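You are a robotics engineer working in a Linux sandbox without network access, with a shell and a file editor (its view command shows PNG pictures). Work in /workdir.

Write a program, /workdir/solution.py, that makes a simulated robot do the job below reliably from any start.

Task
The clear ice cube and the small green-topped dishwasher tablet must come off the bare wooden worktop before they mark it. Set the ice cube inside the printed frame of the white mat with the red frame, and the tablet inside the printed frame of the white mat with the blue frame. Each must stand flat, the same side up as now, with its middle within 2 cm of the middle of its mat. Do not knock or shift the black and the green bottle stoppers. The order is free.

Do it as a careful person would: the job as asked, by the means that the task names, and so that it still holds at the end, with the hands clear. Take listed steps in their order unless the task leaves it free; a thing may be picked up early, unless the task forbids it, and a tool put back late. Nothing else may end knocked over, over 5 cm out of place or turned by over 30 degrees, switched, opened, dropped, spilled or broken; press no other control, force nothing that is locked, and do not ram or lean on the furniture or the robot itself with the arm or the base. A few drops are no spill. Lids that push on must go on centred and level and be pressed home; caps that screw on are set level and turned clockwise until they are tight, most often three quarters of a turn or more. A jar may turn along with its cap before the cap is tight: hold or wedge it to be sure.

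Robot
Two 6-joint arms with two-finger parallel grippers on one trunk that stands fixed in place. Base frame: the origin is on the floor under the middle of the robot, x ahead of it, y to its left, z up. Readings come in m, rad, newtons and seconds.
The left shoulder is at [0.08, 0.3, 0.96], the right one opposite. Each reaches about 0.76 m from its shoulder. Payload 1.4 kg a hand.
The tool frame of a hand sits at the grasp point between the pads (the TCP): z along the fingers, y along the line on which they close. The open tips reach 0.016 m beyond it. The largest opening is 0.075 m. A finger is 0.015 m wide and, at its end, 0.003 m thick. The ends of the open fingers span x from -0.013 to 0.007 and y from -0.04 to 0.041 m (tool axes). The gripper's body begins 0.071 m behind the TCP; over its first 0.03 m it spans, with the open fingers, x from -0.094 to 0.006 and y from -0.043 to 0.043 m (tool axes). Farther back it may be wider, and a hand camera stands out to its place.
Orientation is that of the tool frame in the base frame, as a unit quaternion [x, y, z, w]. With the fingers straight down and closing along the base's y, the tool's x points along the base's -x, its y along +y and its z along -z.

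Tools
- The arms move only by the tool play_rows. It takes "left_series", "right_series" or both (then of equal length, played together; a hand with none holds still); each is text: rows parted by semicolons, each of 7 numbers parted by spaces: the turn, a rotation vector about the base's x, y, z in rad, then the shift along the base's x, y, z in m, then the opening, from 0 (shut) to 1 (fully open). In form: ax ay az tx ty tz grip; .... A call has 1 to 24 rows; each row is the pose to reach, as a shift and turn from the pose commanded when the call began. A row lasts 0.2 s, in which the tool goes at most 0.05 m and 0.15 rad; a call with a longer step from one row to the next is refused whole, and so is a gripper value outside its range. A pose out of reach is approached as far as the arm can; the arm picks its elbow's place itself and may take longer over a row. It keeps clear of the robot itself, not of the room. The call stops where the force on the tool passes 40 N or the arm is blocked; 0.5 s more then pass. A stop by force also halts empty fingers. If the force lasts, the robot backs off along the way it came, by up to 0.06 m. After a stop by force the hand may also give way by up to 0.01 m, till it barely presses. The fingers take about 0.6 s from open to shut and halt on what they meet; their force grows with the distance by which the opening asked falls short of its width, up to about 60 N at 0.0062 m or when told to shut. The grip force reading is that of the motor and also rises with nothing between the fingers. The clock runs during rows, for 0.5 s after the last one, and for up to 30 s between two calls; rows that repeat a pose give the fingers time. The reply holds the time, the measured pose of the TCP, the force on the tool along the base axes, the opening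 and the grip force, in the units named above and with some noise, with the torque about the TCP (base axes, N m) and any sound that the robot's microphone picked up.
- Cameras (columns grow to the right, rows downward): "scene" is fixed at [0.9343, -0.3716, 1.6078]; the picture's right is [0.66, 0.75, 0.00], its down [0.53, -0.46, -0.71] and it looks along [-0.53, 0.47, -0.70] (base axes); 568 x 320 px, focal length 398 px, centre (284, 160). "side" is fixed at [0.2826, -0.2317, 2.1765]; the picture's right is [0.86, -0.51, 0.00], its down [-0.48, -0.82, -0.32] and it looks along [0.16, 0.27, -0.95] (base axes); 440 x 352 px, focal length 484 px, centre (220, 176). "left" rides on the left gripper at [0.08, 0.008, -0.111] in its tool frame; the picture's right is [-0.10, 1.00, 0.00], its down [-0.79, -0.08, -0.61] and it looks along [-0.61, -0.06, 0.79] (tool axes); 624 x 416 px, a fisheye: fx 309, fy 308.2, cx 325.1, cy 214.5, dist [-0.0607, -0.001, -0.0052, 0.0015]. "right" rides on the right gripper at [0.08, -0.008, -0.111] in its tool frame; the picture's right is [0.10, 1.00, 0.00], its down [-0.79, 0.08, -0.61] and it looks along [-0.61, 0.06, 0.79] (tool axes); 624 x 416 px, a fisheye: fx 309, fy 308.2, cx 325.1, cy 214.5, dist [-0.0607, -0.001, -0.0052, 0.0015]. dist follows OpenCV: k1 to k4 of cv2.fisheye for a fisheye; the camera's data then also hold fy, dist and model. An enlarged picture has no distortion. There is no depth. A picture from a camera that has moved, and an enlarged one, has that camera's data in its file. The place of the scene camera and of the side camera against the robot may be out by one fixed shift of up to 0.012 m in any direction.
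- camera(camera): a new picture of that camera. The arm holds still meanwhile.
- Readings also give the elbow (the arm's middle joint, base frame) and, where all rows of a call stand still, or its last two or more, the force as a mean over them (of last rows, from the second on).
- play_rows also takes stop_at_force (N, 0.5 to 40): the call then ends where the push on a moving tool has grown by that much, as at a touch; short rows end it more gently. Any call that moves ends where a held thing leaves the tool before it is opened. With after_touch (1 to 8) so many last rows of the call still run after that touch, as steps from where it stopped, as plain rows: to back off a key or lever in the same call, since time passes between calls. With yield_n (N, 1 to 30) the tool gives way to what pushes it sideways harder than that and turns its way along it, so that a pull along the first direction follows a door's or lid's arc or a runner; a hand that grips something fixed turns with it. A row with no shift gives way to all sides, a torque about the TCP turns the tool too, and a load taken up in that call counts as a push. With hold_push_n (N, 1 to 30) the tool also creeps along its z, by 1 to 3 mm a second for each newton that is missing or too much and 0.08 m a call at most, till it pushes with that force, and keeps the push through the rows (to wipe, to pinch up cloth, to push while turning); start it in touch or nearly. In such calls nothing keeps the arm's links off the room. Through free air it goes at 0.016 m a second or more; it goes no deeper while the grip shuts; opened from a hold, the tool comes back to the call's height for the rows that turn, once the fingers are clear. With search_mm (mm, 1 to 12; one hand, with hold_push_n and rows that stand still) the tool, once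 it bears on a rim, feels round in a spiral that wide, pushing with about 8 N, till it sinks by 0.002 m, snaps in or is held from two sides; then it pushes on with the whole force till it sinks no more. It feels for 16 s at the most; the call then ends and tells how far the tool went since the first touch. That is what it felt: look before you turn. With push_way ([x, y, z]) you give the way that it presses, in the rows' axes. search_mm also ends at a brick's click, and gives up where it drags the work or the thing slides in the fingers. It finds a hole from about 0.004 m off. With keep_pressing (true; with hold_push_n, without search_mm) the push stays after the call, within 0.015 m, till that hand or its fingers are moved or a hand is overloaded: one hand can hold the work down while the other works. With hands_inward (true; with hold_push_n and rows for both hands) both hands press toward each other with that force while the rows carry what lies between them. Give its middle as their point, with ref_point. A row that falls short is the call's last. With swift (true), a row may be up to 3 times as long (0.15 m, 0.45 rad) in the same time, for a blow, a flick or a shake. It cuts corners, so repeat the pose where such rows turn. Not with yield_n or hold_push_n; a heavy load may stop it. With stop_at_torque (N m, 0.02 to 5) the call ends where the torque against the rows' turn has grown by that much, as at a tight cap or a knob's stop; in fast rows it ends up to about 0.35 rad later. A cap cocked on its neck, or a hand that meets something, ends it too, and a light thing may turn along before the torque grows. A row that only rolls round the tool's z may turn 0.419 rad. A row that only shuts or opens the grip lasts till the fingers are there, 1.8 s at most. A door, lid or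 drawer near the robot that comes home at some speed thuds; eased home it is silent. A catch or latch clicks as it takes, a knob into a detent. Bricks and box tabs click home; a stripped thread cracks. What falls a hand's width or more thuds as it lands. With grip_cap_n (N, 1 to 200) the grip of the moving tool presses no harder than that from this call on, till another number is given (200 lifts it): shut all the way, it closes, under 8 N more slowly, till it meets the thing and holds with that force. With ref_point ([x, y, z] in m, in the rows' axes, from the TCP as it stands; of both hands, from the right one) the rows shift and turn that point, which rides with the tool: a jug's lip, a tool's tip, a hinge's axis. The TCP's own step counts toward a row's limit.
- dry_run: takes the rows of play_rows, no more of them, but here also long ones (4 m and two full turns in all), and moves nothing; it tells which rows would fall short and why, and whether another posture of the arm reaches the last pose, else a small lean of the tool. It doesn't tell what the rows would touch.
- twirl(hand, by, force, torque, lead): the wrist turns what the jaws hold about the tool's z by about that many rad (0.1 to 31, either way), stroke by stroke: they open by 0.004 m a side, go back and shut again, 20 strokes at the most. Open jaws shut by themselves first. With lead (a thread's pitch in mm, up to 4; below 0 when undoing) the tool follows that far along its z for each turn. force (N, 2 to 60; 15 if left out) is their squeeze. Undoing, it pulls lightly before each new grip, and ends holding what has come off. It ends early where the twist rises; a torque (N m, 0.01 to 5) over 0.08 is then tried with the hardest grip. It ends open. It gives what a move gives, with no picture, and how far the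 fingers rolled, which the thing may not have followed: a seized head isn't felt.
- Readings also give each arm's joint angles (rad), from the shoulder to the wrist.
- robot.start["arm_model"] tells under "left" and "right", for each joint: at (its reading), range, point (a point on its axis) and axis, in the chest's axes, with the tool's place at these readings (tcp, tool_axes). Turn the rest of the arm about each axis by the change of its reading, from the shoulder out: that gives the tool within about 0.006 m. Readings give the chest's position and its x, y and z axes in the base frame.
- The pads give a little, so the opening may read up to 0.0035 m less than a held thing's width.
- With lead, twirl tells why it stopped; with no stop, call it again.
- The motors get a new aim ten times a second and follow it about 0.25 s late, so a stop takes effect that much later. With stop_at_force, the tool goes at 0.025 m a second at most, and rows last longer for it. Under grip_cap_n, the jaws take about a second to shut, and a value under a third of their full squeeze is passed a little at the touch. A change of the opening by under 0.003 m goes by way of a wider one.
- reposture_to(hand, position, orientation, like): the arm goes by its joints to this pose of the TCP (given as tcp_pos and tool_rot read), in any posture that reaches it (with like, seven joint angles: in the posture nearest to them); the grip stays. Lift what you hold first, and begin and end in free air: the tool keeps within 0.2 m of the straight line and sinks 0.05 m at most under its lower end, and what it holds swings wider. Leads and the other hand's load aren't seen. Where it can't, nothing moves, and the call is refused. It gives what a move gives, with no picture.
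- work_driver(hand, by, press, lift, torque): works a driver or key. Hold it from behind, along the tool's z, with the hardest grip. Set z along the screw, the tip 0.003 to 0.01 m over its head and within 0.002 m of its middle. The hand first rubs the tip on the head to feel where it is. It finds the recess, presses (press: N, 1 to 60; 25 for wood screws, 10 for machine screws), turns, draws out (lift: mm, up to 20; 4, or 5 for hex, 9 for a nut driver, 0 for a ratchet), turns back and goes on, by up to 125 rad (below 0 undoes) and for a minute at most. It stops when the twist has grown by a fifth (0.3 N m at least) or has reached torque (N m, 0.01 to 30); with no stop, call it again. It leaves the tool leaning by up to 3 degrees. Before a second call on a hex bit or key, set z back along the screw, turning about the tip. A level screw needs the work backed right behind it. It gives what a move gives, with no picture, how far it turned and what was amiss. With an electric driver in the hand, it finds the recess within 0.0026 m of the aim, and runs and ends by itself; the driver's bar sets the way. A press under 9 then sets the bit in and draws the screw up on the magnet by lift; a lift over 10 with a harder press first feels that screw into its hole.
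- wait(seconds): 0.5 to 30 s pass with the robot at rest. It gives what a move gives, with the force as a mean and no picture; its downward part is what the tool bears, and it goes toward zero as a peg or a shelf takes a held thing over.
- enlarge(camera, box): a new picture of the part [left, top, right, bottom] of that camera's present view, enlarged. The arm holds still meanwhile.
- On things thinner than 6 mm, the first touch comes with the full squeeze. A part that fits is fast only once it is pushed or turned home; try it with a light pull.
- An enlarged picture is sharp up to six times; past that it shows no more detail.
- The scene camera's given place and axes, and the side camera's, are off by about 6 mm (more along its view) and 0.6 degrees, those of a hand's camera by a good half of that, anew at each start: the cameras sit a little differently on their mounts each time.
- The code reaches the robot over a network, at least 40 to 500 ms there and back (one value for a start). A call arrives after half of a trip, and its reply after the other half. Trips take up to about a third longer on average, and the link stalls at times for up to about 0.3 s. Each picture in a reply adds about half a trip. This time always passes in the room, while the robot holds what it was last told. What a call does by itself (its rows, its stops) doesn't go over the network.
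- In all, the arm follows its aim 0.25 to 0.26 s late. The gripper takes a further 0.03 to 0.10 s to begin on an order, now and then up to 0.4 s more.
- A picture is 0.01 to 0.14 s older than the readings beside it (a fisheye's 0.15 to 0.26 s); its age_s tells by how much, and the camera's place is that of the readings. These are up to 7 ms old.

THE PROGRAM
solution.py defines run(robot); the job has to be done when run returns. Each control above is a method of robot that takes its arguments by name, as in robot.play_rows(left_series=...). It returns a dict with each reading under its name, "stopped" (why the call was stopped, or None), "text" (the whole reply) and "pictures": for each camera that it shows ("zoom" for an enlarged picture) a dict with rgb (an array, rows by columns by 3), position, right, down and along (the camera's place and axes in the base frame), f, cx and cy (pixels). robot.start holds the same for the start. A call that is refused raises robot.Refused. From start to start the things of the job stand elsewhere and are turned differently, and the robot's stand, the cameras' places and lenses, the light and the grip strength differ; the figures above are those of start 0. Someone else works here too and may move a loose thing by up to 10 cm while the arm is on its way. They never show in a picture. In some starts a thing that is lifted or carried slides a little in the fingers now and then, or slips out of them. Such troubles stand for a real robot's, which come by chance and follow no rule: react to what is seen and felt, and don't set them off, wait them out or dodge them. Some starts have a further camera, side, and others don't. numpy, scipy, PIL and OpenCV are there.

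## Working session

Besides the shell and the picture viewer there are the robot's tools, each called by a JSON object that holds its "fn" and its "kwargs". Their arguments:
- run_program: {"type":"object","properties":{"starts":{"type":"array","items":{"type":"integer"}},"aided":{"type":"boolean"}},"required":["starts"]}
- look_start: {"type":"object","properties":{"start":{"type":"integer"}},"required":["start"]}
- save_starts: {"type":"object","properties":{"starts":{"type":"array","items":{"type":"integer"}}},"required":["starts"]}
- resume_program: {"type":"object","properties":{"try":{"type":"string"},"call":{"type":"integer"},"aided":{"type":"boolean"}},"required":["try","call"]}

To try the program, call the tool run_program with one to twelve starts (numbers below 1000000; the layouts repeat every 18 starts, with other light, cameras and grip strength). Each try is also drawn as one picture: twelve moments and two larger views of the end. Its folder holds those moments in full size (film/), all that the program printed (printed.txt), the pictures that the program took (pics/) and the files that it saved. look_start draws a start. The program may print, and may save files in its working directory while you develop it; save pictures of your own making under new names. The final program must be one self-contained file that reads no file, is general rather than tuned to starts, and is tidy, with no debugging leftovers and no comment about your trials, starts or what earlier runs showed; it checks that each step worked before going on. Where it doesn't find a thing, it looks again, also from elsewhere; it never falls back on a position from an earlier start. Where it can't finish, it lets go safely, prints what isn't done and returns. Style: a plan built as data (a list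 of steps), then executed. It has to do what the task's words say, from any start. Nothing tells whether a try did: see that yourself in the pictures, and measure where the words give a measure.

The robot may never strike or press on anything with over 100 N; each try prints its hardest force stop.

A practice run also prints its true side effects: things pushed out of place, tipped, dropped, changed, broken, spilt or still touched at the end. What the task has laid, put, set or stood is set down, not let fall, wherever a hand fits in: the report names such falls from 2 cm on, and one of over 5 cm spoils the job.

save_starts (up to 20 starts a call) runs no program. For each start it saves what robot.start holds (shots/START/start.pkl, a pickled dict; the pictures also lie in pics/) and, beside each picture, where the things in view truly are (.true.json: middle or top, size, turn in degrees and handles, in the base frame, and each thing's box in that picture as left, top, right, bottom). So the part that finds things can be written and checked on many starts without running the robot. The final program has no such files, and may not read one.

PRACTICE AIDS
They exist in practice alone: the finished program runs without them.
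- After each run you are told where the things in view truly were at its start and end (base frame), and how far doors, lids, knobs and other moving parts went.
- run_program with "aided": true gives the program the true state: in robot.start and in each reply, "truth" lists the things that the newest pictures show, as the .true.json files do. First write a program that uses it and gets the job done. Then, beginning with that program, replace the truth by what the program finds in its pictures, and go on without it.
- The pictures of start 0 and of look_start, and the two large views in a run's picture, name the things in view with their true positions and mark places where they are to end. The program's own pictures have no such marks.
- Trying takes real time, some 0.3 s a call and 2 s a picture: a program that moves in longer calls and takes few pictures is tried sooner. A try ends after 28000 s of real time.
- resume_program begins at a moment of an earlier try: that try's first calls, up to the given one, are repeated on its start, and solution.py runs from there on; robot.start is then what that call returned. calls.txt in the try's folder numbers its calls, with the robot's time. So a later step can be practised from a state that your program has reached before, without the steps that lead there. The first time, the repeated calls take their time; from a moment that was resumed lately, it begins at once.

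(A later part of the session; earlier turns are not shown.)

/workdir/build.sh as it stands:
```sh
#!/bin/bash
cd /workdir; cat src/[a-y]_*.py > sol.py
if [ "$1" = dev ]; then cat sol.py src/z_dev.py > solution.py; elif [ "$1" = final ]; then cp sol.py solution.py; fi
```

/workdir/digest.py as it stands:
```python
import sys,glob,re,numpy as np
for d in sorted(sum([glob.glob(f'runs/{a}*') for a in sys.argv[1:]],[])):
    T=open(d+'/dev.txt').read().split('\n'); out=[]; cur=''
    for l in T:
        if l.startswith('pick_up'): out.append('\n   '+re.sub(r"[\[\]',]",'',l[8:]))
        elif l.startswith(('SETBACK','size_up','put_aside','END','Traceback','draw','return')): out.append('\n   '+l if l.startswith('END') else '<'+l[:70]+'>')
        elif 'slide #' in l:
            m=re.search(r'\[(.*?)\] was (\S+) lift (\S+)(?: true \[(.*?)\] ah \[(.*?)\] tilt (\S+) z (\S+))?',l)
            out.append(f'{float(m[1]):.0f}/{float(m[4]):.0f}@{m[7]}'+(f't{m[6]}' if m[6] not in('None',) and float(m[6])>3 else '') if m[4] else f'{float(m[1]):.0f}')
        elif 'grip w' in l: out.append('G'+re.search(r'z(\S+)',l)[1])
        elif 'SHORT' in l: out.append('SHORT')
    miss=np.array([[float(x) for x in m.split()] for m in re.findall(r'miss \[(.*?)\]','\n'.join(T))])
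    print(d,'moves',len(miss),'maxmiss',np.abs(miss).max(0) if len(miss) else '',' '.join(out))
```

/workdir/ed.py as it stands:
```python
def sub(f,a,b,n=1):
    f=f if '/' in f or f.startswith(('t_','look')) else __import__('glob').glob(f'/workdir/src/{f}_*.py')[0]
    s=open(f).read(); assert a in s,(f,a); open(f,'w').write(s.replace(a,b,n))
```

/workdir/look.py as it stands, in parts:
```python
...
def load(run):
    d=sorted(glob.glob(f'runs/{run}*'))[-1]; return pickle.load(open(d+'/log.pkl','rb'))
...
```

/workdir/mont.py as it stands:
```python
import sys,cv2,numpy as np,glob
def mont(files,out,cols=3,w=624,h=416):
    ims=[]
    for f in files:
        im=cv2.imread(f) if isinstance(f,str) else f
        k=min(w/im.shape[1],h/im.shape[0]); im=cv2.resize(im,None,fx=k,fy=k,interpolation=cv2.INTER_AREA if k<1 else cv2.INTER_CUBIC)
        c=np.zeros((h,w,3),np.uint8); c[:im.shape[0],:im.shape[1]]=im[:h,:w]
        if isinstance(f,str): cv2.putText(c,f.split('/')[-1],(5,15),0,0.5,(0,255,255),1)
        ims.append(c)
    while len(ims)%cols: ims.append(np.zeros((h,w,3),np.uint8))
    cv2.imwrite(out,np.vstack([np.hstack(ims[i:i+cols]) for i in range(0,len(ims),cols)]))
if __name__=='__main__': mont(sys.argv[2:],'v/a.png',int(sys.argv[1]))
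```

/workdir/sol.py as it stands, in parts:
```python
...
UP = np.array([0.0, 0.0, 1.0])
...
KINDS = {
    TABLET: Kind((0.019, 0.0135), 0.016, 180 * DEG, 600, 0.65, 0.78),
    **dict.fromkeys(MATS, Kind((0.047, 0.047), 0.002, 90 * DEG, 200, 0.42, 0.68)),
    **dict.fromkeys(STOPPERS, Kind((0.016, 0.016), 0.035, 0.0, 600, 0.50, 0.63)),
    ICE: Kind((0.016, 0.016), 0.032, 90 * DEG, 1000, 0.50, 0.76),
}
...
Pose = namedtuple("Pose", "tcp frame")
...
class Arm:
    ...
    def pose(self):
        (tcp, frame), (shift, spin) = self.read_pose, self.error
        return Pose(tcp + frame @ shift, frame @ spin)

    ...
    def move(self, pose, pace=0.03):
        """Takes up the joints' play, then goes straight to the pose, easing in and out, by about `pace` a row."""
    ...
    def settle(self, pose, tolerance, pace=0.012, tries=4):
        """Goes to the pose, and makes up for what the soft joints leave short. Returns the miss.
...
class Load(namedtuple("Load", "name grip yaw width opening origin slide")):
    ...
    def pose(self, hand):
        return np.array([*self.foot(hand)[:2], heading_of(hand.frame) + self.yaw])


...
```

{"fn": "run_program", "kwargs": {"starts": [0,1,2,4,5,6,7,8,9], "aided": true}}

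```text
start 0: the program ran to its end; ended at 189 s after 145 calls; force stops 0; side effects: none; picture: runs/017_start0/film.png
truly, at the start (base frame, m): ice cube middle [0.557, -0.002, 0.926], turned -4.0 degrees; beer mat middle [0.543, 0.287, 0.911], turned 108.0 degrees; dishwasher tablet middle [0.582, 0.11, 0.918], turned -177.0 degrees; beer mat middle [0.594, -0.117, 0.911], turned -91.0 degrees; bottle stopper middle [0.65, 0.099, 0.927], turned -69.0 degrees; bottle stopper middle [0.612, 0.014, 0.927], turned 109.0 degrees; top left service counter drawer middle [0.722, 0.089, 0.779], slid to -0.0 (shut 0.0, open 0.475)
truly, at the end (base frame, m): ice cube middle [0.543, 0.288, 0.928], turned -1.0 degrees; beer mat middle [0.543, 0.287, 0.911], turned 108.0 degrees; dishwasher tablet middle [0.595, -0.122, 0.92], turned 141.0 degrees; beer mat middle [0.595, -0.117, 0.911], turned -91.0 degrees; bottle stopper middle [0.65, 0.099, 0.927], turned -69.0 degrees; bottle stopper middle [0.612, 0.014, 0.927], turned 109.0 degrees
truly, parts that move: top left service counter drawer slides from 0 (shut) to 475 (open) mm: -0 at the start, -0 to -0 on the way, -0 at the end; second left service counter drawer slides from 0 (shut) to 475 (open) mm: 0 at the start, 0 to 0 on the way, 0 at the end; spray bottle trigger turns from 0 (shut) to 20 (open) degrees: -0 at the start, -0 to -0 on the way, -0 at the end
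Setback: the ice cube is not where it was.
Setback: the left arm was stopped: stopped in row 6 (left hand): the held thing left the tool; the commanded pose is now the measured one.
The ice cube stands on the red-framed mat.
The tablet stands on the blue-framed mat.

start 1: the program ran to its end; ended at 158 s after 122 calls; force stops 0; side effects: none; picture: runs/017_start1/film.png
truly, at the start (base frame, m): ice cube middle [0.455, -0.011, 0.926], turned -143.0 degrees; beer mat middle [0.398, 0.175, 0.911], turned 97.0 degrees; dishwasher tablet middle [0.369, -0.123, 0.918], turned -117.0 degrees; beer mat middle [0.587, -0.098, 0.911], turned -51.0 degrees; bottle stopper middle [0.617, -0.014, 0.927], turned -96.0 degrees; bottle stopper middle [0.691, -0.162, 0.927], turned 37.0 degrees; paper bag middle [0.57, 0.58, 1.025]
truly, at the end (base frame, m): ice cube middle [0.398, 0.176, 0.928], turned -124.0 degrees; beer mat middle [0.398, 0.175, 0.911], turned 97.0 degrees; dishwasher tablet middle [0.589, -0.095, 0.92], turned -159.0 degrees; beer mat middle [0.587, -0.098, 0.911], turned -51.0 degrees; bottle stopper middle [0.617, -0.014, 0.927], turned -96.0 degrees; bottle stopper middle [0.691, -0.162, 0.927], turned 37.0 degrees; paper bag middle [0.57, 0.58, 1.025]
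truly, parts that move: top left service counter drawer slides from 0 (shut) to 475 (open) mm: -0 at the start, -0 to -0 on the way, -0 at the end; second left service counter drawer slides from 0 (shut) to 475 (open) mm: 0 at the start, 0 to 0 on the way, 0 at the end; spray bottle trigger turns from 0 (shut) to 20 (open) degrees: -0 at the start, -0 to -0 on the way, -0 at the end; third left service counter drawer slides from 0 (shut) to 475 (open) mm: 0 at the start, 0 to 0 on the way, 0 at the end; aisle light switch turns from -25 (shut) to 25 (open) degrees: 25 at the start, 25 to 25 on the way, 25 at the end
Setback: the ice cube is not where it was.
Setback: the right arm was stopped: stopped in row 6 (right hand): the held thing left the tool; the commanded pose is now the measured one.
The ice cube stands on the red-framed mat.
The tablet stands on the blue-framed mat.

start 2: the program ran to its end; ended at 113 s after 99 calls; force stops 0; side effects: none; picture: runs/017_start2/film.png
truly, at the start (base frame, m): ice cube middle [0.524, 0.23, 0.926], turned -179.0 degrees; beer mat middle [0.562, 0.34, 0.911], turned -1.0 degrees; dishwasher tablet middle [0.603, 0.029, 0.918], turned -83.0 degrees; beer mat middle [0.658, -0.166, 0.911], turned -41.0 degrees; bottle stopper middle [0.725, 0.308, 0.927], turned 42.0 degrees; bottle stopper middle [0.636, 0.088, 0.927], turned 107.0 degrees; top left service counter drawer middle [0.722, 0.139, 0.779], slid to -0.0 (shut 0.0, open 0.475); second left service counter drawer middle [0.722, 0.139, 0.635], slid to 0.0 (shut 0.0, open 0.475)
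truly, at the end (base frame, m): ice cube middle [0.562, 0.341, 0.928], turned -176.0 degrees; beer mat middle [0.562, 0.34, 0.911], turned -1.0 degrees; dishwasher tablet middle [0.658, -0.168, 0.92], turned -79.0 degrees; beer mat middle [0.658, -0.166, 0.911], turned -41.0 degrees; bottle stopper middle [0.725, 0.308, 0.927], turned 42.0 degrees; bottle stopper middle [0.636, 0.088, 0.927], turned 107.0 degrees
truly, parts that move: top left service counter drawer slides from 0 (shut) to 475 (open) mm: -0 at the start, -0 to -0 on the way, -0 at the end; second left service counter drawer slides from 0 (shut) to 475 (open) mm: 0 at the start, 0 to 0 on the way, 0 at the end; spray bottle trigger turns from 0 (shut) to 20 (open) degrees: -0 at the start, -0 to -0 on the way, -0 at the end
The ice cube stands on the red-framed mat.
The tablet stands on the blue-framed mat.

start 4: the program ran to its end; ended at 109 s after 91 calls; force stops 0; side effects: none; picture: runs/017_start4/film.png
truly, at the start (base frame, m): ice cube middle [0.605, 0.153, 0.926], turned 45.0 degrees; beer mat middle [0.534, 0.31, 0.911], turned 79.0 degrees; dishwasher tablet middle [0.535, 0.034, 0.918], turned 121.0 degrees; beer mat middle [0.653, -0.085, 0.911], turned 74.0 degrees; bottle stopper middle [0.789, 0.22, 0.927], turned 88.0 degrees; bottle stopper middle [0.68, 0.07, 0.927], turned 152.0 degrees; top left service counter drawer middle [0.722, 0.139, 0.779], slid to -0.0 (shut 0.0, open 0.475); second left service counter drawer middle [0.722, 0.139, 0.635], slid to 0.0 (shut 0.0, open 0.475)
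truly, at the end (base frame, m): ice cube middle [0.53, 0.311, 0.928], turned 92.0 degrees; beer mat middle [0.534, 0.31, 0.911], turned 79.0 degrees; dishwasher tablet middle [0.654, -0.086, 0.92], turned 110.0 degrees; beer mat middle [0.653, -0.085, 0.911], turned 74.0 degrees; bottle stopper middle [0.789, 0.22, 0.927], turned 88.0 degrees; bottle stopper middle [0.68, 0.07, 0.927], turned 152.0 degrees
truly, parts that move: top left service counter drawer slides from 0 (shut) to 475 (open) mm: -0 at the start, -0 to -0 on the way, -0 at the end; second left service counter drawer slides from 0 (shut) to 475 (open) mm: 0 at the start, 0 to 0 on the way, 0 at the end; spray bottle trigger turns from 0 (shut) to 20 (open) degrees: -0 at the start, -0 to -0 on the way, -0 at the end
The ice cube stands on the red-framed mat.
The tablet stands on the blue-framed mat.

start 5: the program ran to its end; ended at 204 s after 141 calls; force stops 0; side effects: none; picture: runs/017_start5/film.png
truly, at the start (base frame, m): ice cube middle [0.46, 0.039, 0.926], turned 96.0 degrees; beer mat middle [0.542, 0.26, 0.911], turned 100.0 degrees; dishwasher tablet middle [0.568, -0.054, 0.918], turned -157.0 degrees; beer mat middle [0.681, -0.156, 0.911], turned -28.0 degrees; bottle stopper middle [0.728, 0.235, 0.927], turned 103.0 degrees; bottle stopper middle [0.625, 0.072, 0.927], turned 78.0 degrees; top left service counter drawer middle [0.622, 0.139, 0.779], slid to -0.0 (shut 0.0, open 0.475); second left service counter drawer middle [0.622, 0.139, 0.635], slid to 0.0 (shut 0.0, open 0.475)
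truly, at the end (base frame, m): ice cube middle [0.542, 0.26, 0.928], turned 86.0 degrees; beer mat middle [0.542, 0.26, 0.911], turned 100.0 degrees; dishwasher tablet middle [0.682, -0.158, 0.92], turned -167.0 degrees; beer mat middle [0.681, -0.156, 0.911], turned -28.0 degrees; bottle stopper middle [0.728, 0.235, 0.927], turned 103.0 degrees; bottle stopper middle [0.625, 0.072, 0.927], turned 78.0 degrees; top left service counter drawer middle [0.622, 0.139, 0.779], slid to -0.0 (shut 0.0, open 0.475)
truly, parts that move: top left service counter drawer slides from 0 (shut) to 475 (open) mm: -0 at the start, -0 to -0 on the way, -0 at the end; second left service counter drawer slides from 0 (shut) to 475 (open) mm: 0 at the start, 0 to 0 on the way, 0 at the end; spray bottle trigger turns from 0 (shut) to 20 (open) degrees: -0 at the start, -0 to -0 on the way, -0 at the end; tap spout turns from 0 (shut) to 60 (open) degrees: 0 at the start, 0 to 0 on the way, 0 at the end
Setback: the ice cube is off the middle of its mat.
Setback: the tablet has slid to the fingertips.
The ice cube stands on the red-framed mat.
The tablet stands on the blue-framed mat.

start 6: the program ran to its end; ended at 126 s after 91 calls; force stops 0; side effects: none; picture: runs/017_start6/film.png
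truly, at the start (base frame, m): ice cube middle [0.667, 0.059, 0.926], turned 126.0 degrees; beer mat middle [0.636, 0.191, 0.911], turned -89.0 degrees; dishwasher tablet middle [0.6, -0.049, 0.918], turned 121.0 degrees; beer mat middle [0.693, -0.254, 0.911], turned -100.0 degrees; bottle stopper middle [0.787, 0.127, 0.927], turned -94.0 degrees; bottle stopper middle [0.81, -0.272, 0.927], turned 38.0 degrees
truly, at the end (base frame, m): ice cube middle [0.636, 0.192, 0.928], turned 170.0 degrees; beer mat middle [0.636, 0.191, 0.911], turned -89.0 degrees; dishwasher tablet middle [0.692, -0.256, 0.92], turned 94.0 degrees; beer mat middle [0.694, -0.254, 0.911], turned -100.0 degrees; bottle stopper middle [0.787, 0.127, 0.927], turned -94.0 degrees; bottle stopper middle [0.81, -0.272, 0.927], turned 38.0 degrees
truly, parts that move: top left service counter drawer slides from 0 (shut) to 475 (open) mm: -0 at the start, -0 to -0 on the way, -0 at the end; spray bottle trigger turns from 0 (shut) to 20 (open) degrees: -0 at the start, -0 to -0 on the way, -0 at the end; second left service counter drawer slides from 0 (shut) to 475 (open) mm: 0 at the start, 0 to 0 on the way, 0 at the end
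The ice cube stands on the red-framed mat.
The tablet stands on the blue-framed mat.

start 7: the program ran to its end; ended at 184 s after 115 calls; force stops 0; side effects: none; picture: runs/017_start7/film.png
truly, at the start (base frame, m): ice cube middle [0.544, 0.144, 0.926], turned 136.0 degrees; beer mat middle [0.575, 0.26, 0.911], turned -103.0 degrees; dishwasher tablet middle [0.575, -0.051, 0.918], turned -119.0 degrees; beer mat middle [0.605, -0.204, 0.911], turned -2.0 degrees; bottle stopper middle [0.677, 0.263, 0.927], turned -63.0 degrees; bottle stopper middle [0.674, -0.036, 0.927], turned -77.0 degrees; top left service counter drawer middle [0.722, 0.039, 0.779], slid to -0.0 (shut 0.0, open 0.475)
truly, at the end (base frame, m): ice cube middle [0.579, 0.262, 0.928], turned 177.0 degrees; beer mat middle [0.575, 0.26, 0.911], turned -103.0 degrees; dishwasher tablet middle [0.601, -0.207, 0.92], turned -171.0 degrees; beer mat middle [0.605, -0.204, 0.911], turned -2.0 degrees; bottle stopper middle [0.677, 0.263, 0.927], turned -63.0 degrees; bottle stopper middle [0.674, -0.036, 0.927], turned -77.0 degrees
truly, parts that move: top left service counter drawer slides from 0 (shut) to 475 (open) mm: -0 at the start, -0 to -0 on the way, -0 at the end; spray bottle trigger turns from 0 (shut) to 20 (open) degrees: -0 at the start, -0 to -0 on the way, -0 at the end; second left service counter drawer slides from 0 (shut) to 475 (open) mm: 0 at the start, 0 to 0 on the way, 0 at the end
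Setback: the ice cube is not where it was.
Setback: the ice cube is not seen where it was set down.
The ice cube stands on the red-framed mat.
The tablet stands on the blue-framed mat.

start 8: the program ran to its end; ended at 134 s after 86 calls; force stops 0; side effects: none; picture: runs/017_start8/film.png
truly, at the start (base frame, m): ice cube middle [0.547, -0.378, 0.926], turned 79.0 degrees; beer mat middle [0.57, -0.219, 0.911], turned 164.0 degrees; dishwasher tablet middle [0.457, -0.282, 0.918], turned -98.0 degrees; beer mat middle [0.47, -0.468, 0.911], turned -19.0 degrees; bottle stopper middle [0.674, -0.429, 0.927], turned -179.0 degrees; bottle stopper middle [0.425, -0.606, 0.927], turned 125.0 degrees
truly, at the end (base frame, m): ice cube middle [0.575, -0.217, 0.928], turned 99.0 degrees; beer mat middle [0.57, -0.219, 0.911], turned 164.0 degrees; dishwasher tablet middle [0.468, -0.469, 0.92], turned -112.0 degrees; beer mat middle [0.47, -0.468, 0.911], turned -19.0 degrees; bottle stopper middle [0.674, -0.429, 0.927], turned -179.0 degrees; bottle stopper middle [0.425, -0.606, 0.927], turned 125.0 degrees; top left service counter drawer middle [0.609, -0.412, 0.779], slid to -0.0 (shut 0.0, open 0.475)
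truly, parts that move: top left service counter drawer slides from 0 (shut) to 475 (open) mm: -0 at the start, -0 to -0 on the way, -0 at the end; spray bottle trigger turns from 0 (shut) to 20 (open) degrees: -0 at the start, -0 to -0 on the way, -0 at the end; second left service counter drawer slides from 0 (shut) to 475 (open) mm: 0 at the start, 0 to 0 on the way, 0 at the end; third left service counter drawer slides from 0 (shut) to 475 (open) mm: 0 at the start, 0 to 0 on the way, 0 at the end
The ice cube stands on the red-framed mat.
The tablet stands on the blue-framed mat.

start 9: the program ran to its end; ended at 152 s after 85 calls; force stops 0; side effects: none; picture: runs/017_start9/film.png
truly, at the start (base frame, m): ice cube middle [0.614, 0.056, 0.926], turned 101.0 degrees; beer mat middle [0.654, 0.163, 0.911], turned -108.0 degrees; dishwasher tablet middle [0.575, -0.16, 0.918], turned -93.0 degrees; beer mat middle [0.608, -0.235, 0.911], turned -4.0 degrees; bottle stopper middle [0.668, -0.051, 0.927], turned 1.0 degrees; bottle stopper middle [0.731, -0.227, 0.927], turned -118.0 degrees
truly, at the end (base frame, m): ice cube middle [0.653, 0.165, 0.928], turned 78.0 degrees; beer mat middle [0.654, 0.163, 0.911], turned -108.0 degrees; dishwasher tablet middle [0.61, -0.234, 0.92], turned -84.0 degrees; beer mat middle [0.608, -0.234, 0.911], turned -4.0 degrees; bottle stopper middle [0.668, -0.051, 0.927], turned 1.0 degrees; bottle stopper middle [0.731, -0.227, 0.927], turned -118.0 degrees
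truly, parts that move: top left service counter drawer slides from 0 (shut) to 475 (open) mm: -0 at the start, -0 to -0 on the way, -0 at the end; spray bottle trigger turns from 0 (shut) to 20 (open) degrees: -0 at the start, -0 to -0 on the way, -0 at the end; second left service counter drawer slides from 0 (shut) to 475 (open) mm: 0 at the start, 0 to 0 on the way, 0 at the end
The ice cube stands on the red-framed mat.
The tablet stands on the blue-framed mat.
```

```bash
cd /workdir; python digest.py 017 | cut -c1-600; cat > t_end.py <<'E'
"""final tilt / offsets from the last truth of each aided run"""
import sys,glob,pickle,numpy as np
for d in sorted(sum([glob.glob(f'runs/{a}*') for a in sys.argv[1:]],[])):
    L=pickle.load(open(d+'/log.pkl','rb')); T={}; mx={}
    for n,k,r in L['calls']:
        for t in r.get('truth') or []:
            if t['name'] in('ice cube','dishwasher tablet'): T[t['name']]=t
    print(d,{k:t['tilt'] for k,t in T.items()})
E
python t_end.py 017
```

```text
runs/017_start0 moves 61 maxmiss [ 3.7  2.2 16.6] 
   left ice cube  cost 0.18 lean 40 h 23 ah 4 tw 270 op 58 <SETBACK the ice cube is not where it was> 
   left ice cube  cost 0.28 lean 38 h 23 ah 4 tw 0 op 58 G22.1 8/9@7 <SETBACK the left arm was stopped: stopped in row 6 (left hand): the he> <put_aside ['left']> <SETBACK the ice cube slipped out of the fingers> G49.4 
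   left ice cube  cost 0.23 lean 38 h 23 ah 4 tw 0 op 58 G22.5 -1/0@10 -0/-1@19 -0/-0@19 -0/-1@19 -0/-1@20 -2/-2@20 -0/-1@20 -0/-1@19 -0/-1@19 -1/-1@21 G24.4 
   left tablet  cost 1.41 lean 54 h 21 ah 6 tw 0 op 53 G21.0 -1/1@13 -0/-0@16 4/4@17 4/4@19 4/5@20 4/5@18 4/5@18 5/6@17 G26.9 
   END t=187.5 calls=145 cpu=18
runs/017_start1 moves 49 maxmiss [4.5 3.9 8. ] 
   right ice cube  cost 0.01 lean 36 h 23 ah 4 tw 0 op 58 <SETBACK the ice cube is not where it was> 
   right ice cube  cost 0.02 lean 38 h 23 ah 4 tw 0 op 58 G22.3 -1/0@12 -0/-0@17 16/18@0 <SETBACK the right arm was stopped: stopped in row 6 (right hand): the > <put_aside ['right']> <SETBACK the ice cube slipped out of the fingers> G55.9 
   right ice cube  cost 0.01 lean 38 h 23 ah 4 tw 0 op 58 G21.9 -0/1@11 -1/-0@18 -2/1@18 0/1@17 -1/0@18 G24.3 
   right tablet  cost 0.27 lean 38 h 20 ah 4 tw 0 op 53 G19.2 -1/-0@15 -1/-0@17 -2/0@16 2/3@14 2/4@16 2/4@14 2/4@14 2/3@16 G21.5 <size_up ['tablet']> 
   END t=157.8 calls=122 cpu=16
runs/017_start2 moves 42 maxmiss [ 3.3  3.4 12.8] 
   left ice cube  cost 0.02 lean 38 h 23 ah 4 tw 0 op 58 G24.7 -0/0@12 -0/-0@17 -1/-0@19 -2/-0@16 -1/-1@18 G26.2 
   right tablet  cost 0.82 lean 52 h 19 ah 6 tw 270 op 64 G16.4 0/-0@16 0/-0@18 0/-0@16 0/-0@16 0/-1@17 0/-1@16 0/-0@15 G19.3 
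   END t=112.4 calls=99 cpu=10
runs/017_start4 moves 43 maxmiss [4.7 2.6 8.3] 
   left ice cube  cost 0.24 lean 38 h 23 ah 4 tw 270 op 58 G22.1 -1/0@19 -0/0@19 -1/-1@19 -0/-2@20 -1/-2@21 2/-1@21 G22.6 
   right tablet  cost 0.42 lean 48 h 19 ah 5 tw 270 op 64 G19.3 -2/-0@13 -0/-1@22 -2/-1@21 -1/-1@19 -1/-1@19 -0/-1@21 G21.3 <size_up ['ice cube']> 
   END t=108.6 calls=91 cpu=8
runs/017_start5 moves 63 maxmiss [ 9.3  3.1 17.8] 
   left ice cube  cost 0.37 lean 38 h 23 ah 4 tw 0 op 58 G23.5 0/0@11 20/18@0 19/18@21 20/18@18 20/18@18 19/19@16 12/18@25 12/18@11 G40.2 <SETBACK the ice cube is off the middle of its mat> 
   left ice cube  cost 0.00 lean 38 h 23 ah 4 tw 0 op 58 G23.7 -0/1@13 7/-1@20 G21.9 
   right tablet  cost 0.21 lean 50 h 19 ah 5 tw 0 op 53 G18.5 -1/1@12 14/10@12t9 <SETBACK the tablet has slid to the fingertips> <put_aside ['right']> G29.1 
   right tablet  cost 0.21 lean 50 h 19 ah 5 tw 0 op 53 G18.9 0/0@11 0/-0@20 0/-0@18 0/0@19 0/0@18 G21.8 
   END t=201.7 calls=141 cpu=16
runs/017_start6 moves 40 maxmiss [ 2.8  2.7 11.5] 
   left ice cube  cost 0.75 lean 54 h 21 ah 6 tw 278 op 58 G25.5 1/1@19 0/1@14 0/-0@16 0/-0@17 2/-1@18 G27.7 
   right tablet  cost 0.48 lean 50 h 19 ah 5 tw 270 op 64 G17.5 -0/0@11 -1/-0@20 -1/-1@21 -1/-0@18 -1/-1@18 -0/-1@18 1/1@17t4 2/-0@19t4 G20.6 
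   END t=124.7 calls=91 cpu=9
runs/017_start7 moves 48 maxmiss [3.1 3.1 9.8] 
   left ice cube  cost 0.19 lean 38 h 23 ah 4 tw 270 op 58 <SETBACK the ice cube is not where it was> 
   left ice cube  cost 0.08 lean 38 h 23 ah 4 tw 270 op 58 G23.3 -0/1@11 4/5@12 4/4@17 4/3@19 4/3@17 4/4@16 -2/4@14 G28.2 <SETBACK the ice cube is not seen where it was set down> 
   right tablet  cost 0.33 lean 42 h 20 ah 5 tw 0 op 53 G18.9 -1/1@10 -1/-1@18 -1/-1@17 -1/-2@19 -2/-3@20 -0/-1@20 G19.0 
   END t=180.9 calls=115 cpu=15
runs/017_start8 moves 37 maxmiss [ 4.4  3.1 12.6] 
   right ice cube  cost 0.01 lean 36 h 23 ah 4 tw 270 op 58 G25.2 12/14@0 12/13@17 12/13@17 4/12@16 12/13@8 10/11@15 G38.1 
   right tablet  cost 0.30 lean 38 h 20 ah 4 tw 270 op 64 G18.5 -1/1@13 -1/1@19 -1/-0@17 -1/-0@17 -0/-0@17 0/0@17 -0/-0@16 G20.1 
   END t=131.3 calls=86 cpu=10
runs/017_start9 moves 41 maxmiss [2.2 2.9 9.6] 
   left ice cube  cost 0.53 lean 48 h 22 ah 5 tw -8 op 58 G24.1 -1/0@15 -1/-1@18 -0/-1@17 -0/1@14 2/-1@21 G24.4 
   right tablet  cost 0.35 lean 38 h 20 ah 4 tw 270 op 64 G18.9 -1/0@10 -0/-0@21 2/3@16 2/2@16 G23.1 <size_up ['tablet']> 
   END t=151.6 calls=85 cpu=10
runs/017_start0 {'ice cube': 0, 'dishwasher tablet': 0}
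runs/017_start1 {'ice cube': 0, 'dishwasher tablet': 0}
runs/017_start2 {'ice cube': 0, 'dishwasher tablet': 0}
runs/017_start4 {'ice cube': 0, 'dishwasher tablet': 0}
runs/017_start5 {'ice cube': 0, 'dishwasher tablet': 0}
runs/017_start6 {'ice cube': 0, 'dishwasher tablet': 0}
runs/017_start7 {'ice cube': 0, 'dishwasher tablet': 0}
runs/017_start8 {'ice cube': 0, 'dishwasher tablet': 0}
runs/017_start9 {'ice cube': 0, 'dishwasher tablet': 0}
```

```bash
cd /workdir; for s in 0 1; do grep -B9 -A7 "held thing left" runs/017_start$s/dev.txt | cut -c1-170; echo ----; done; grep -B16 -A3 "off the middle" runs/017_start5/dev.txt | cut -c1-170; echo ----; grep -B12 -A8 "not seen where" runs/017_start7/dev.txt | cut -c1-190
```

```text
      t46 move->[506 -45 23] miss [0.6 -0.0 5.9][-0.5 -0.3 -0.1] F[4 -3 0] w57.9 r30 
      t48 move->[506 -45 23] miss [0.5 -1.0 -0.9][0.0 -0.3 -0.0] F[-2 2 -2] w57.9 r29 
      grip w31.6 f17.3 z22.1 F[-1 0 -1]
      t54 move->[497 -43 38] miss [-1.5 -1.2 5.7][-0.7 -0.8 0.1] F[1 1 -2] w31.6 r26 
      t56 move->[497 -43 38] miss [1.8 0.3 0.1][-0.1 0.0 -0.0] F[4 -4 1] w31.6 r29 
carry ['left', 'ice cube', '']
    slide #42 [8.5] was 0 lift 16 true [8.9] ah [0.3] tilt 1 z 7 f17.2
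    look e=[3.1 0.3 4.0][-2.9 -0.4 2.3] #42: tablt 0.95 [3.2 6.1]0; bluet 0.92 [1.0 3.7]-0; stop1 0.98 [2.4 4.6]; stop2 0.81 [3.4 6.2]
      t59 move->[496 -42 49] miss [2.1 -1.6 3.8][-0.4 -0.2 0.0] F[-8 6 -5] w31.6 r27 
SETBACK the left arm was stopped: stopped in row 6 (left hand): the held thing left the tool; the commanded pose is now the measured one
put_aside ['left']
SETBACK the ice cube slipped out of the fingers
      grip w58.1 f0.1 z49.4 F[1 0 0]
      t67 move->[488 -14 89] miss [-1.4 -1.7 -4.4][0.2 0.0 0.1] F[-2 3 -3] w58.1 r23 
    mount [1.4 -0.7 -2.6] 0.69
    look e=[2.6 -0.6 3.4][-3.0 -0.4 2.3] #49: tablt 0.95 [2.9 6.5]0; bluet 0.96 [0.9 4.2]-0; stop1 0.98 [2.3 4.6]; stop2 0.90 [3.6 6.1]; ice e 0.83 [-0.1 3.5]2
approach ['left', 'ice cube', '']
----
    slide #30 [-1.0] was 0 lift 12 true [0.4] ah [2.0] tilt 0 z 12 f19.0
    look e=[3.2 -5.7 2.8][0.6 2.5 -2.6] #30: red-t 0.89 [-1.9 1.3]0; bluet 0.92 [-1.3 -1.7]-0; stop1 0.70 [-0.7 -1.1]; stop2 0.77 [-1.1 -2.2]
      t38 move->[388 2 40] miss [0.0 0.0 0.0][0.1 -0.1 0.0] F[1 -0 -2] w31.4 r142 
      t40 move->[388 36 40] miss [1.2 -0.5 1.0][0.0 0.1 0.0] F[-3 -4 -2] w31.4 r124 
    slide #34 [-0.5] was 0 lift 17 true [-0.0] ah [2.0] tilt 0 z 17 f18.9
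    look e=[3.1 -6.0 2.3][0.6 2.5 -2.6] #34: red-t 0.94 [-2.2 0.6]0; bluet 0.96 [-0.9 -2.0]0; stop1 0.89 [-0.6 -1.0]; stop2 0.82 [-0.9 -2.2]
      t43 move->[388 69 40] miss [0.4 -0.7 0.3][0.1 0.1 -0.1] F[-3 -4 -2] w31.3 r103 
    slide #37 [16.0] was 0 lift 18 true [17.7] ah [2.5] tilt 1 z 0 f17.9
    look e=[3.4 -5.3 2.6][0.6 2.5 -2.5] #37: red-t 0.95 [-2.8 2.1]0; bluet 0.95 [-0.9 -1.7]0; stop1 0.90 [-0.6 -0.6]
SETBACK the right arm was stopped: stopped in row 6 (right hand): the held thing left the tool; the commanded pose is now the measured one
put_aside ['right']
SETBACK the ice cube slipped out of the fingers
      grip w57.7 f0.1 z55.9 F[-0 -0 0]
      t51 move->[380 63 90] miss [-0.8 -0.2 2.2][0.3 -0.1 -0.0] F[0 0 -2] w57.7 r81 
    look e=[3.1 -4.3 3.0][0.6 2.5 -2.6] #43: red-t 0.99 [-2.7 1.4]0; bluet 0.99 [-0.8 -1.9]0; stop1 0.91 [-0.2 -0.7]; ice e 0.70 [-2.6 0.2]-4
approach ['right', 'ice cube', '']
      t57 move->[355 46 108] miss [0.3 -0.4 -1.4][-0.2 -0.1 -0.1] F[3 3 2] w74.7 r93 
----
    look e=[-0.6 -0.3 -1.0][-0.5 -1.4 1.3] #42: tablt 0.93 [5.5 -1.4]-0; red-t 0.98 [3.8 2.4]-0; stop1 0.98 [5.6 0.8]
      t57 move->[512 233 61] miss [-1.1 1.0 -5.9][0.4 0.6 -0.1] F[-1 -1 -1] w30.9 r117 
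    slide #45 [12.5] was 20 lift 43 true [18.4] ah [-4.3] tilt 0 z 25 f17.2
    look e=[-0.5 0.5 -1.0][-0.6 -1.4 1.5] #45: tablt 0.94 [4.9 -1.4]-0; red-t 0.92 [3.2 3.2]-0; bluet 0.29 [4.7 0.5]0; stop1 0.97 [5.6 1.1]
      t60 move->[513 233 54] miss [-0.6 -1.5 -0.8][-0.0 0.3 -0.1] F[-0 0 1] w30.9 r122 
      t62 move->[527 265 54] miss [-0.6 0.3 1.3][0.1 -0.2 0.1] F[-5 -0 -2] w30.9 r113 
    slide #49 [12.0] was 12 lift 29 true [18.2] ah [-4.8] tilt 1 z 11 f17.4
    look e=[-0.6 0.6 -0.8][-0.8 -1.4 1.5] #49: tablt 0.92 [5.4 -1.5]-0; red-t 0.99 [3.1 3.6]-0; stop1 0.98 [5.8 1.1]
set_down ['left', 'ice cube', '']
      t65 move->[531 265 46] miss [0.2 -0.9 -0.3][0.3 -0.2 0.1] F[1 -0 3] w30.9 r114 
      t68 move->[540 264 23] miss [-9.3 1.4 -17.8][0.5 3.3 0.2] F[-1 1 4] w30.9 r115 
      t69 move->[549 263 37] miss [-6.2 0.6 -4.4][0.3 1.9 -0.1] F[-4 1 3] w30.9 r104 
      grip w58.1 f0.0 z40.2 F[-1 -0 1]
inspect ['left', 'ice cube', '']
      t74 move->[543 263 80] miss [7.1 -0.7 12.7][-0.1 -2.9 0.2] F[1 1 -2] w58.1 r91 
    look e=[-1.5 1.4 -0.1][-0.9 -1.4 1.5] #57: tablt 0.94 [5.4 -1.5]-0; red-t 0.86 [3.2 3.8]-0; bluet!REJ 0.21 [4.9 0.6]0; blue- MISSED; stop1 0.98 [5.9 0.8]; stop2 0.88 
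SETBACK the ice cube is off the middle of its mat
approach ['left', 'ice cube', '']
      t79 move->[527 265 90] miss [3.5 0.1 2.6][-0.1 -0.8 -0.1] F[0 0 -2] w58.1 r87 
      t81 move->[516 266 110] miss [3.2 -0.2 2.3][-0.2 -1.0 0.2] F[4 0 0] w75.0 r88 
----
    look e=[2.8 3.2 4.7][0.5 2.2 2.0] #59: tablt 0.84 [-1.3 -3.4]-1; red-t 0.99 [-4.0 3.0]0; stop1 0.94 [1.2 -4.7]
set_down ['left', 'ice cube', '']
      t88 move->[562 264 33] miss [-0.1 -0.8 -5.3][-0.2 0.7 -0.3] F[-4 -0 -1] w31.7 r98 
      t90 move->[562 264 33] miss [-0.7 -1.7 0.5][0.2 0.0 0.1] F[-3 1 -0] w31.7 r98 
      t92 move->[566 264 23] miss [-1.2 0.3 -4.8][0.4 0.8 -0.1] F[0 -0 3] w31.7 r99 
      t94 move->[567 263 24] miss [-3.1 0.3 -3.5][0.0 0.9 -0.1] F[-7 1 1] w31.7 r97 
      grip w57.6 f0.0 z28.2 F[-1 1 0]
inspect ['left', 'ice cube', '']
      t100 move->[560 264 68] miss [-0.9 -0.1 5.5][-0.1 -0.7 -0.1] F[-0 -0 -2] w57.6 r84 
      t102 move->[549 265 90] miss [0.6 -0.3 1.4][-0.0 -0.0 -0.0] F[0 -0 -2] w57.6 r80 
    mount [5.3 1.7 -7.1] 0.64
    look e=[3.0 5.8 4.9][0.4 2.1 1.8] #75: tablt 0.92 [-1.7 -3.7]-1; red-t 0.87 [-4.1 2.7]-0; bluet!REJ 0.27 [-1.6 -2.7]-0; blue- MISSED; stop1 0.93 [0.9 -4.6]; stop2 0.91 [-0.9 2.7]; ice e!
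SETBACK the ice cube is not seen where it was set down
approach ['right', 'tablet', '']
park ['left']
      t114 move->[310 300 110] miss [1.8 -2.8 -2.9][-0.2 0.3 -0.4] F[3 -1 2] w57.6 r130 
      t116 move->[397 -298 14] miss [-0.3 -0.3 0.5][0.0 -0.2 0.1] F[1 0 -2] w75.0 r100 
      t118 move->[398 -298 90] miss [-0.3 1.6 -5.8][-0.0 1.0 0.0] F[-4 1 -2] w75.0 r-1000 
      t123 move->[553 -91 105] miss [-2.1 -0.8 -2.4][-0.2 0.5 -0.0] F[-11 -3 -5] w75.0 r14 
    mount [-3.8 -1.8 4.9] 0.68
    look e=[0.2 0.9 -3.7][1.5 -0.3 -2.9] #80: tablt 0.97 [-0.5 -1.9]-1; red-t 0.71 [-3.3 3.5]-0; stop1 0.98 [1.4 -1.5]
```

```bash
cd /workdir; grep "#75" runs/017_start7/dev.txt; sed -n 64,76p runs/017_start7/calls.txt | tr '\n' ';'; python look.py 017_start7 68 69 -69 70 71 73
```

```text
    look e=[3.0 5.8 4.9][0.4 2.1 1.8] #75: tablt 0.92 [-1.7 -3.7]-1; red-t 0.87 [-4.1 2.7]-0; bluet!REJ 0.27 [-1.6 -2.7]-0; blue- MISSED; stop1 0.93 [0.9 -4.6]; stop2 0.91 [-0.9 2.7]; ice e!REJ -0.28 [-3.4 0.5]-1; ice c MISSED
64 95.6 s play_rows;65 97.6 s play_rows;66 100.0 s play_rows;67 102.0 s play_rows;68 102.6 s camera;69 103.6 s enlarge;70 105.2 s enlarge;71 105.9 s enlarge;72 107.1 s camera;73 107.8 s enlarge;74 108.7 s enlarge;75 109.6 s enlarge;76 113.6 s play_rows;
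```

View /workdir/v/a.png

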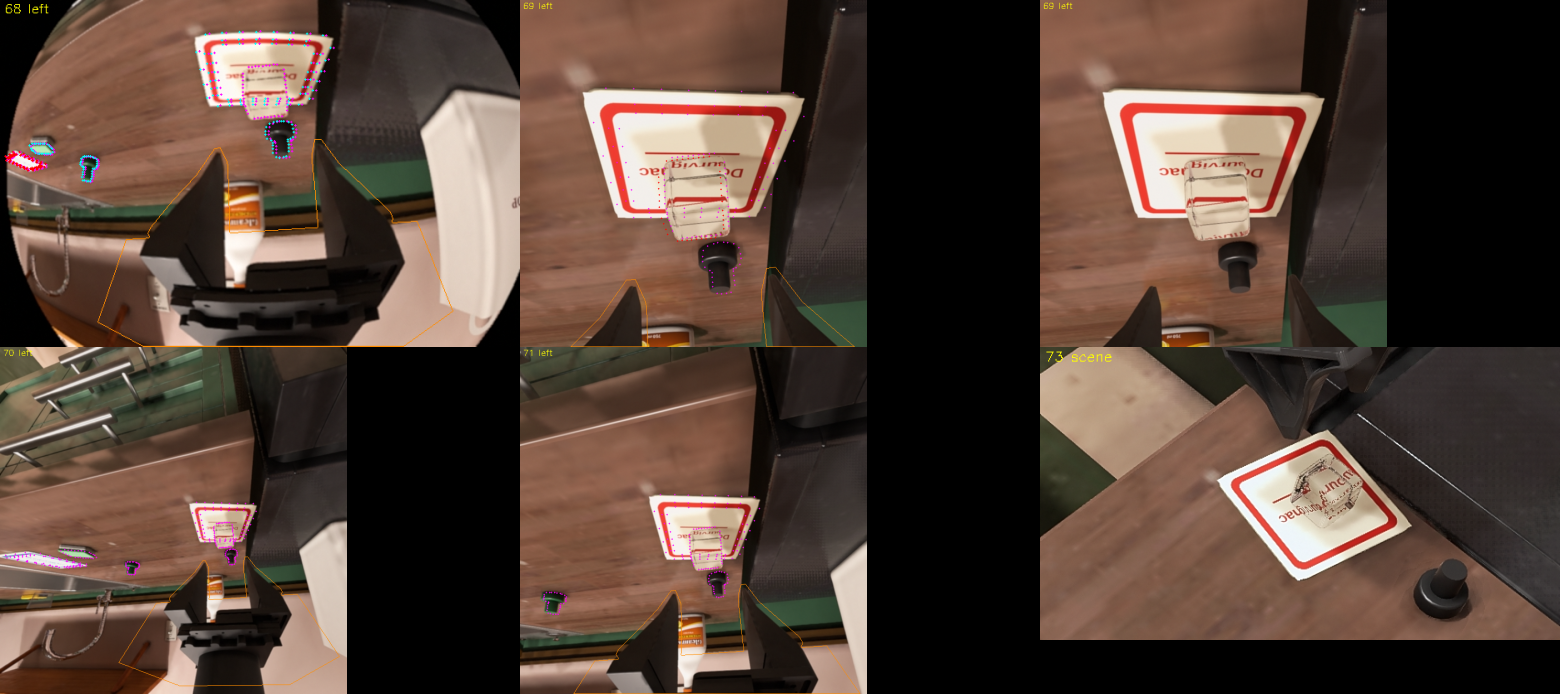

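```bash
cd /workdir; cat > /tmp/e4.py <<'E'
from ed import sub
sub('h','''        pose = Pose(pose.tcp - 0.002 * UP, pose.frame)
        arm.settle(pose, 0.002, pace=0.004, tries=1)
        if arm.pose.tcp[2] > pose.tcp[2] + arm.load.slide + 0.004:
            arm.move(Pose(arm.pose.tcp - 0.004 * UP, pose.frame))
''','''        slide = arm.load.slide
        arm.settle(Pose(pose.tcp + (slide / 2 - 0.002) * UP, pose.frame), 0.002, pace=0.004, tries=1)
        height = arm.pose.tcp[2] - pose.tcp[2]
        if height > 0.003 and not 0.003 < slide < height + 0.003:
            arm.move(Pose(arm.pose.tcp - min(height, max(slide, 0.004)) * UP, pose.frame), 0.004)
''')
sub('h','''            if arm.load.overlap < 0.005:''','''            if arm.load.overlap < 0.35 * KINDS[arm.load.name].height and self.approaches[arm.load.name] < 8:''')
E
PYTHONPATH=. python /tmp/e4.py; ./build.sh dev
cat > chk.py <<'E'
"""compact per-run outcome from the logged truth"""
import sys,glob,pickle,re,numpy as np
for d in sorted(sum([glob.glob(f'runs/{a}*') for a in sys.argv[1:]],[])):
    L=pickle.load(open(d+'/log.pkl','rb')); T={}; first={}
    for r in [L['start']]+[c[2] for c in L['calls']]:
        for t in r.get('truth') or []:
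            if t['name'] in('ice cube','dishwasher tablet'): T[t['name']]=t
    txt=open(d+'/dev.txt').read()
    print(d[5:],'side' if 'side' in L['start']['pictures'] else '    ','tilt',[t['tilt'] for t in T.values()],'surveys',txt.count('survey #'),'weak',re.findall(r'(\w+ ?\w)\* (0\.[0-6]\d)',txt),'sizeups',txt.count('size_up'),'missed',txt.count('MISSED'))
E
```

```text
(no output)
```

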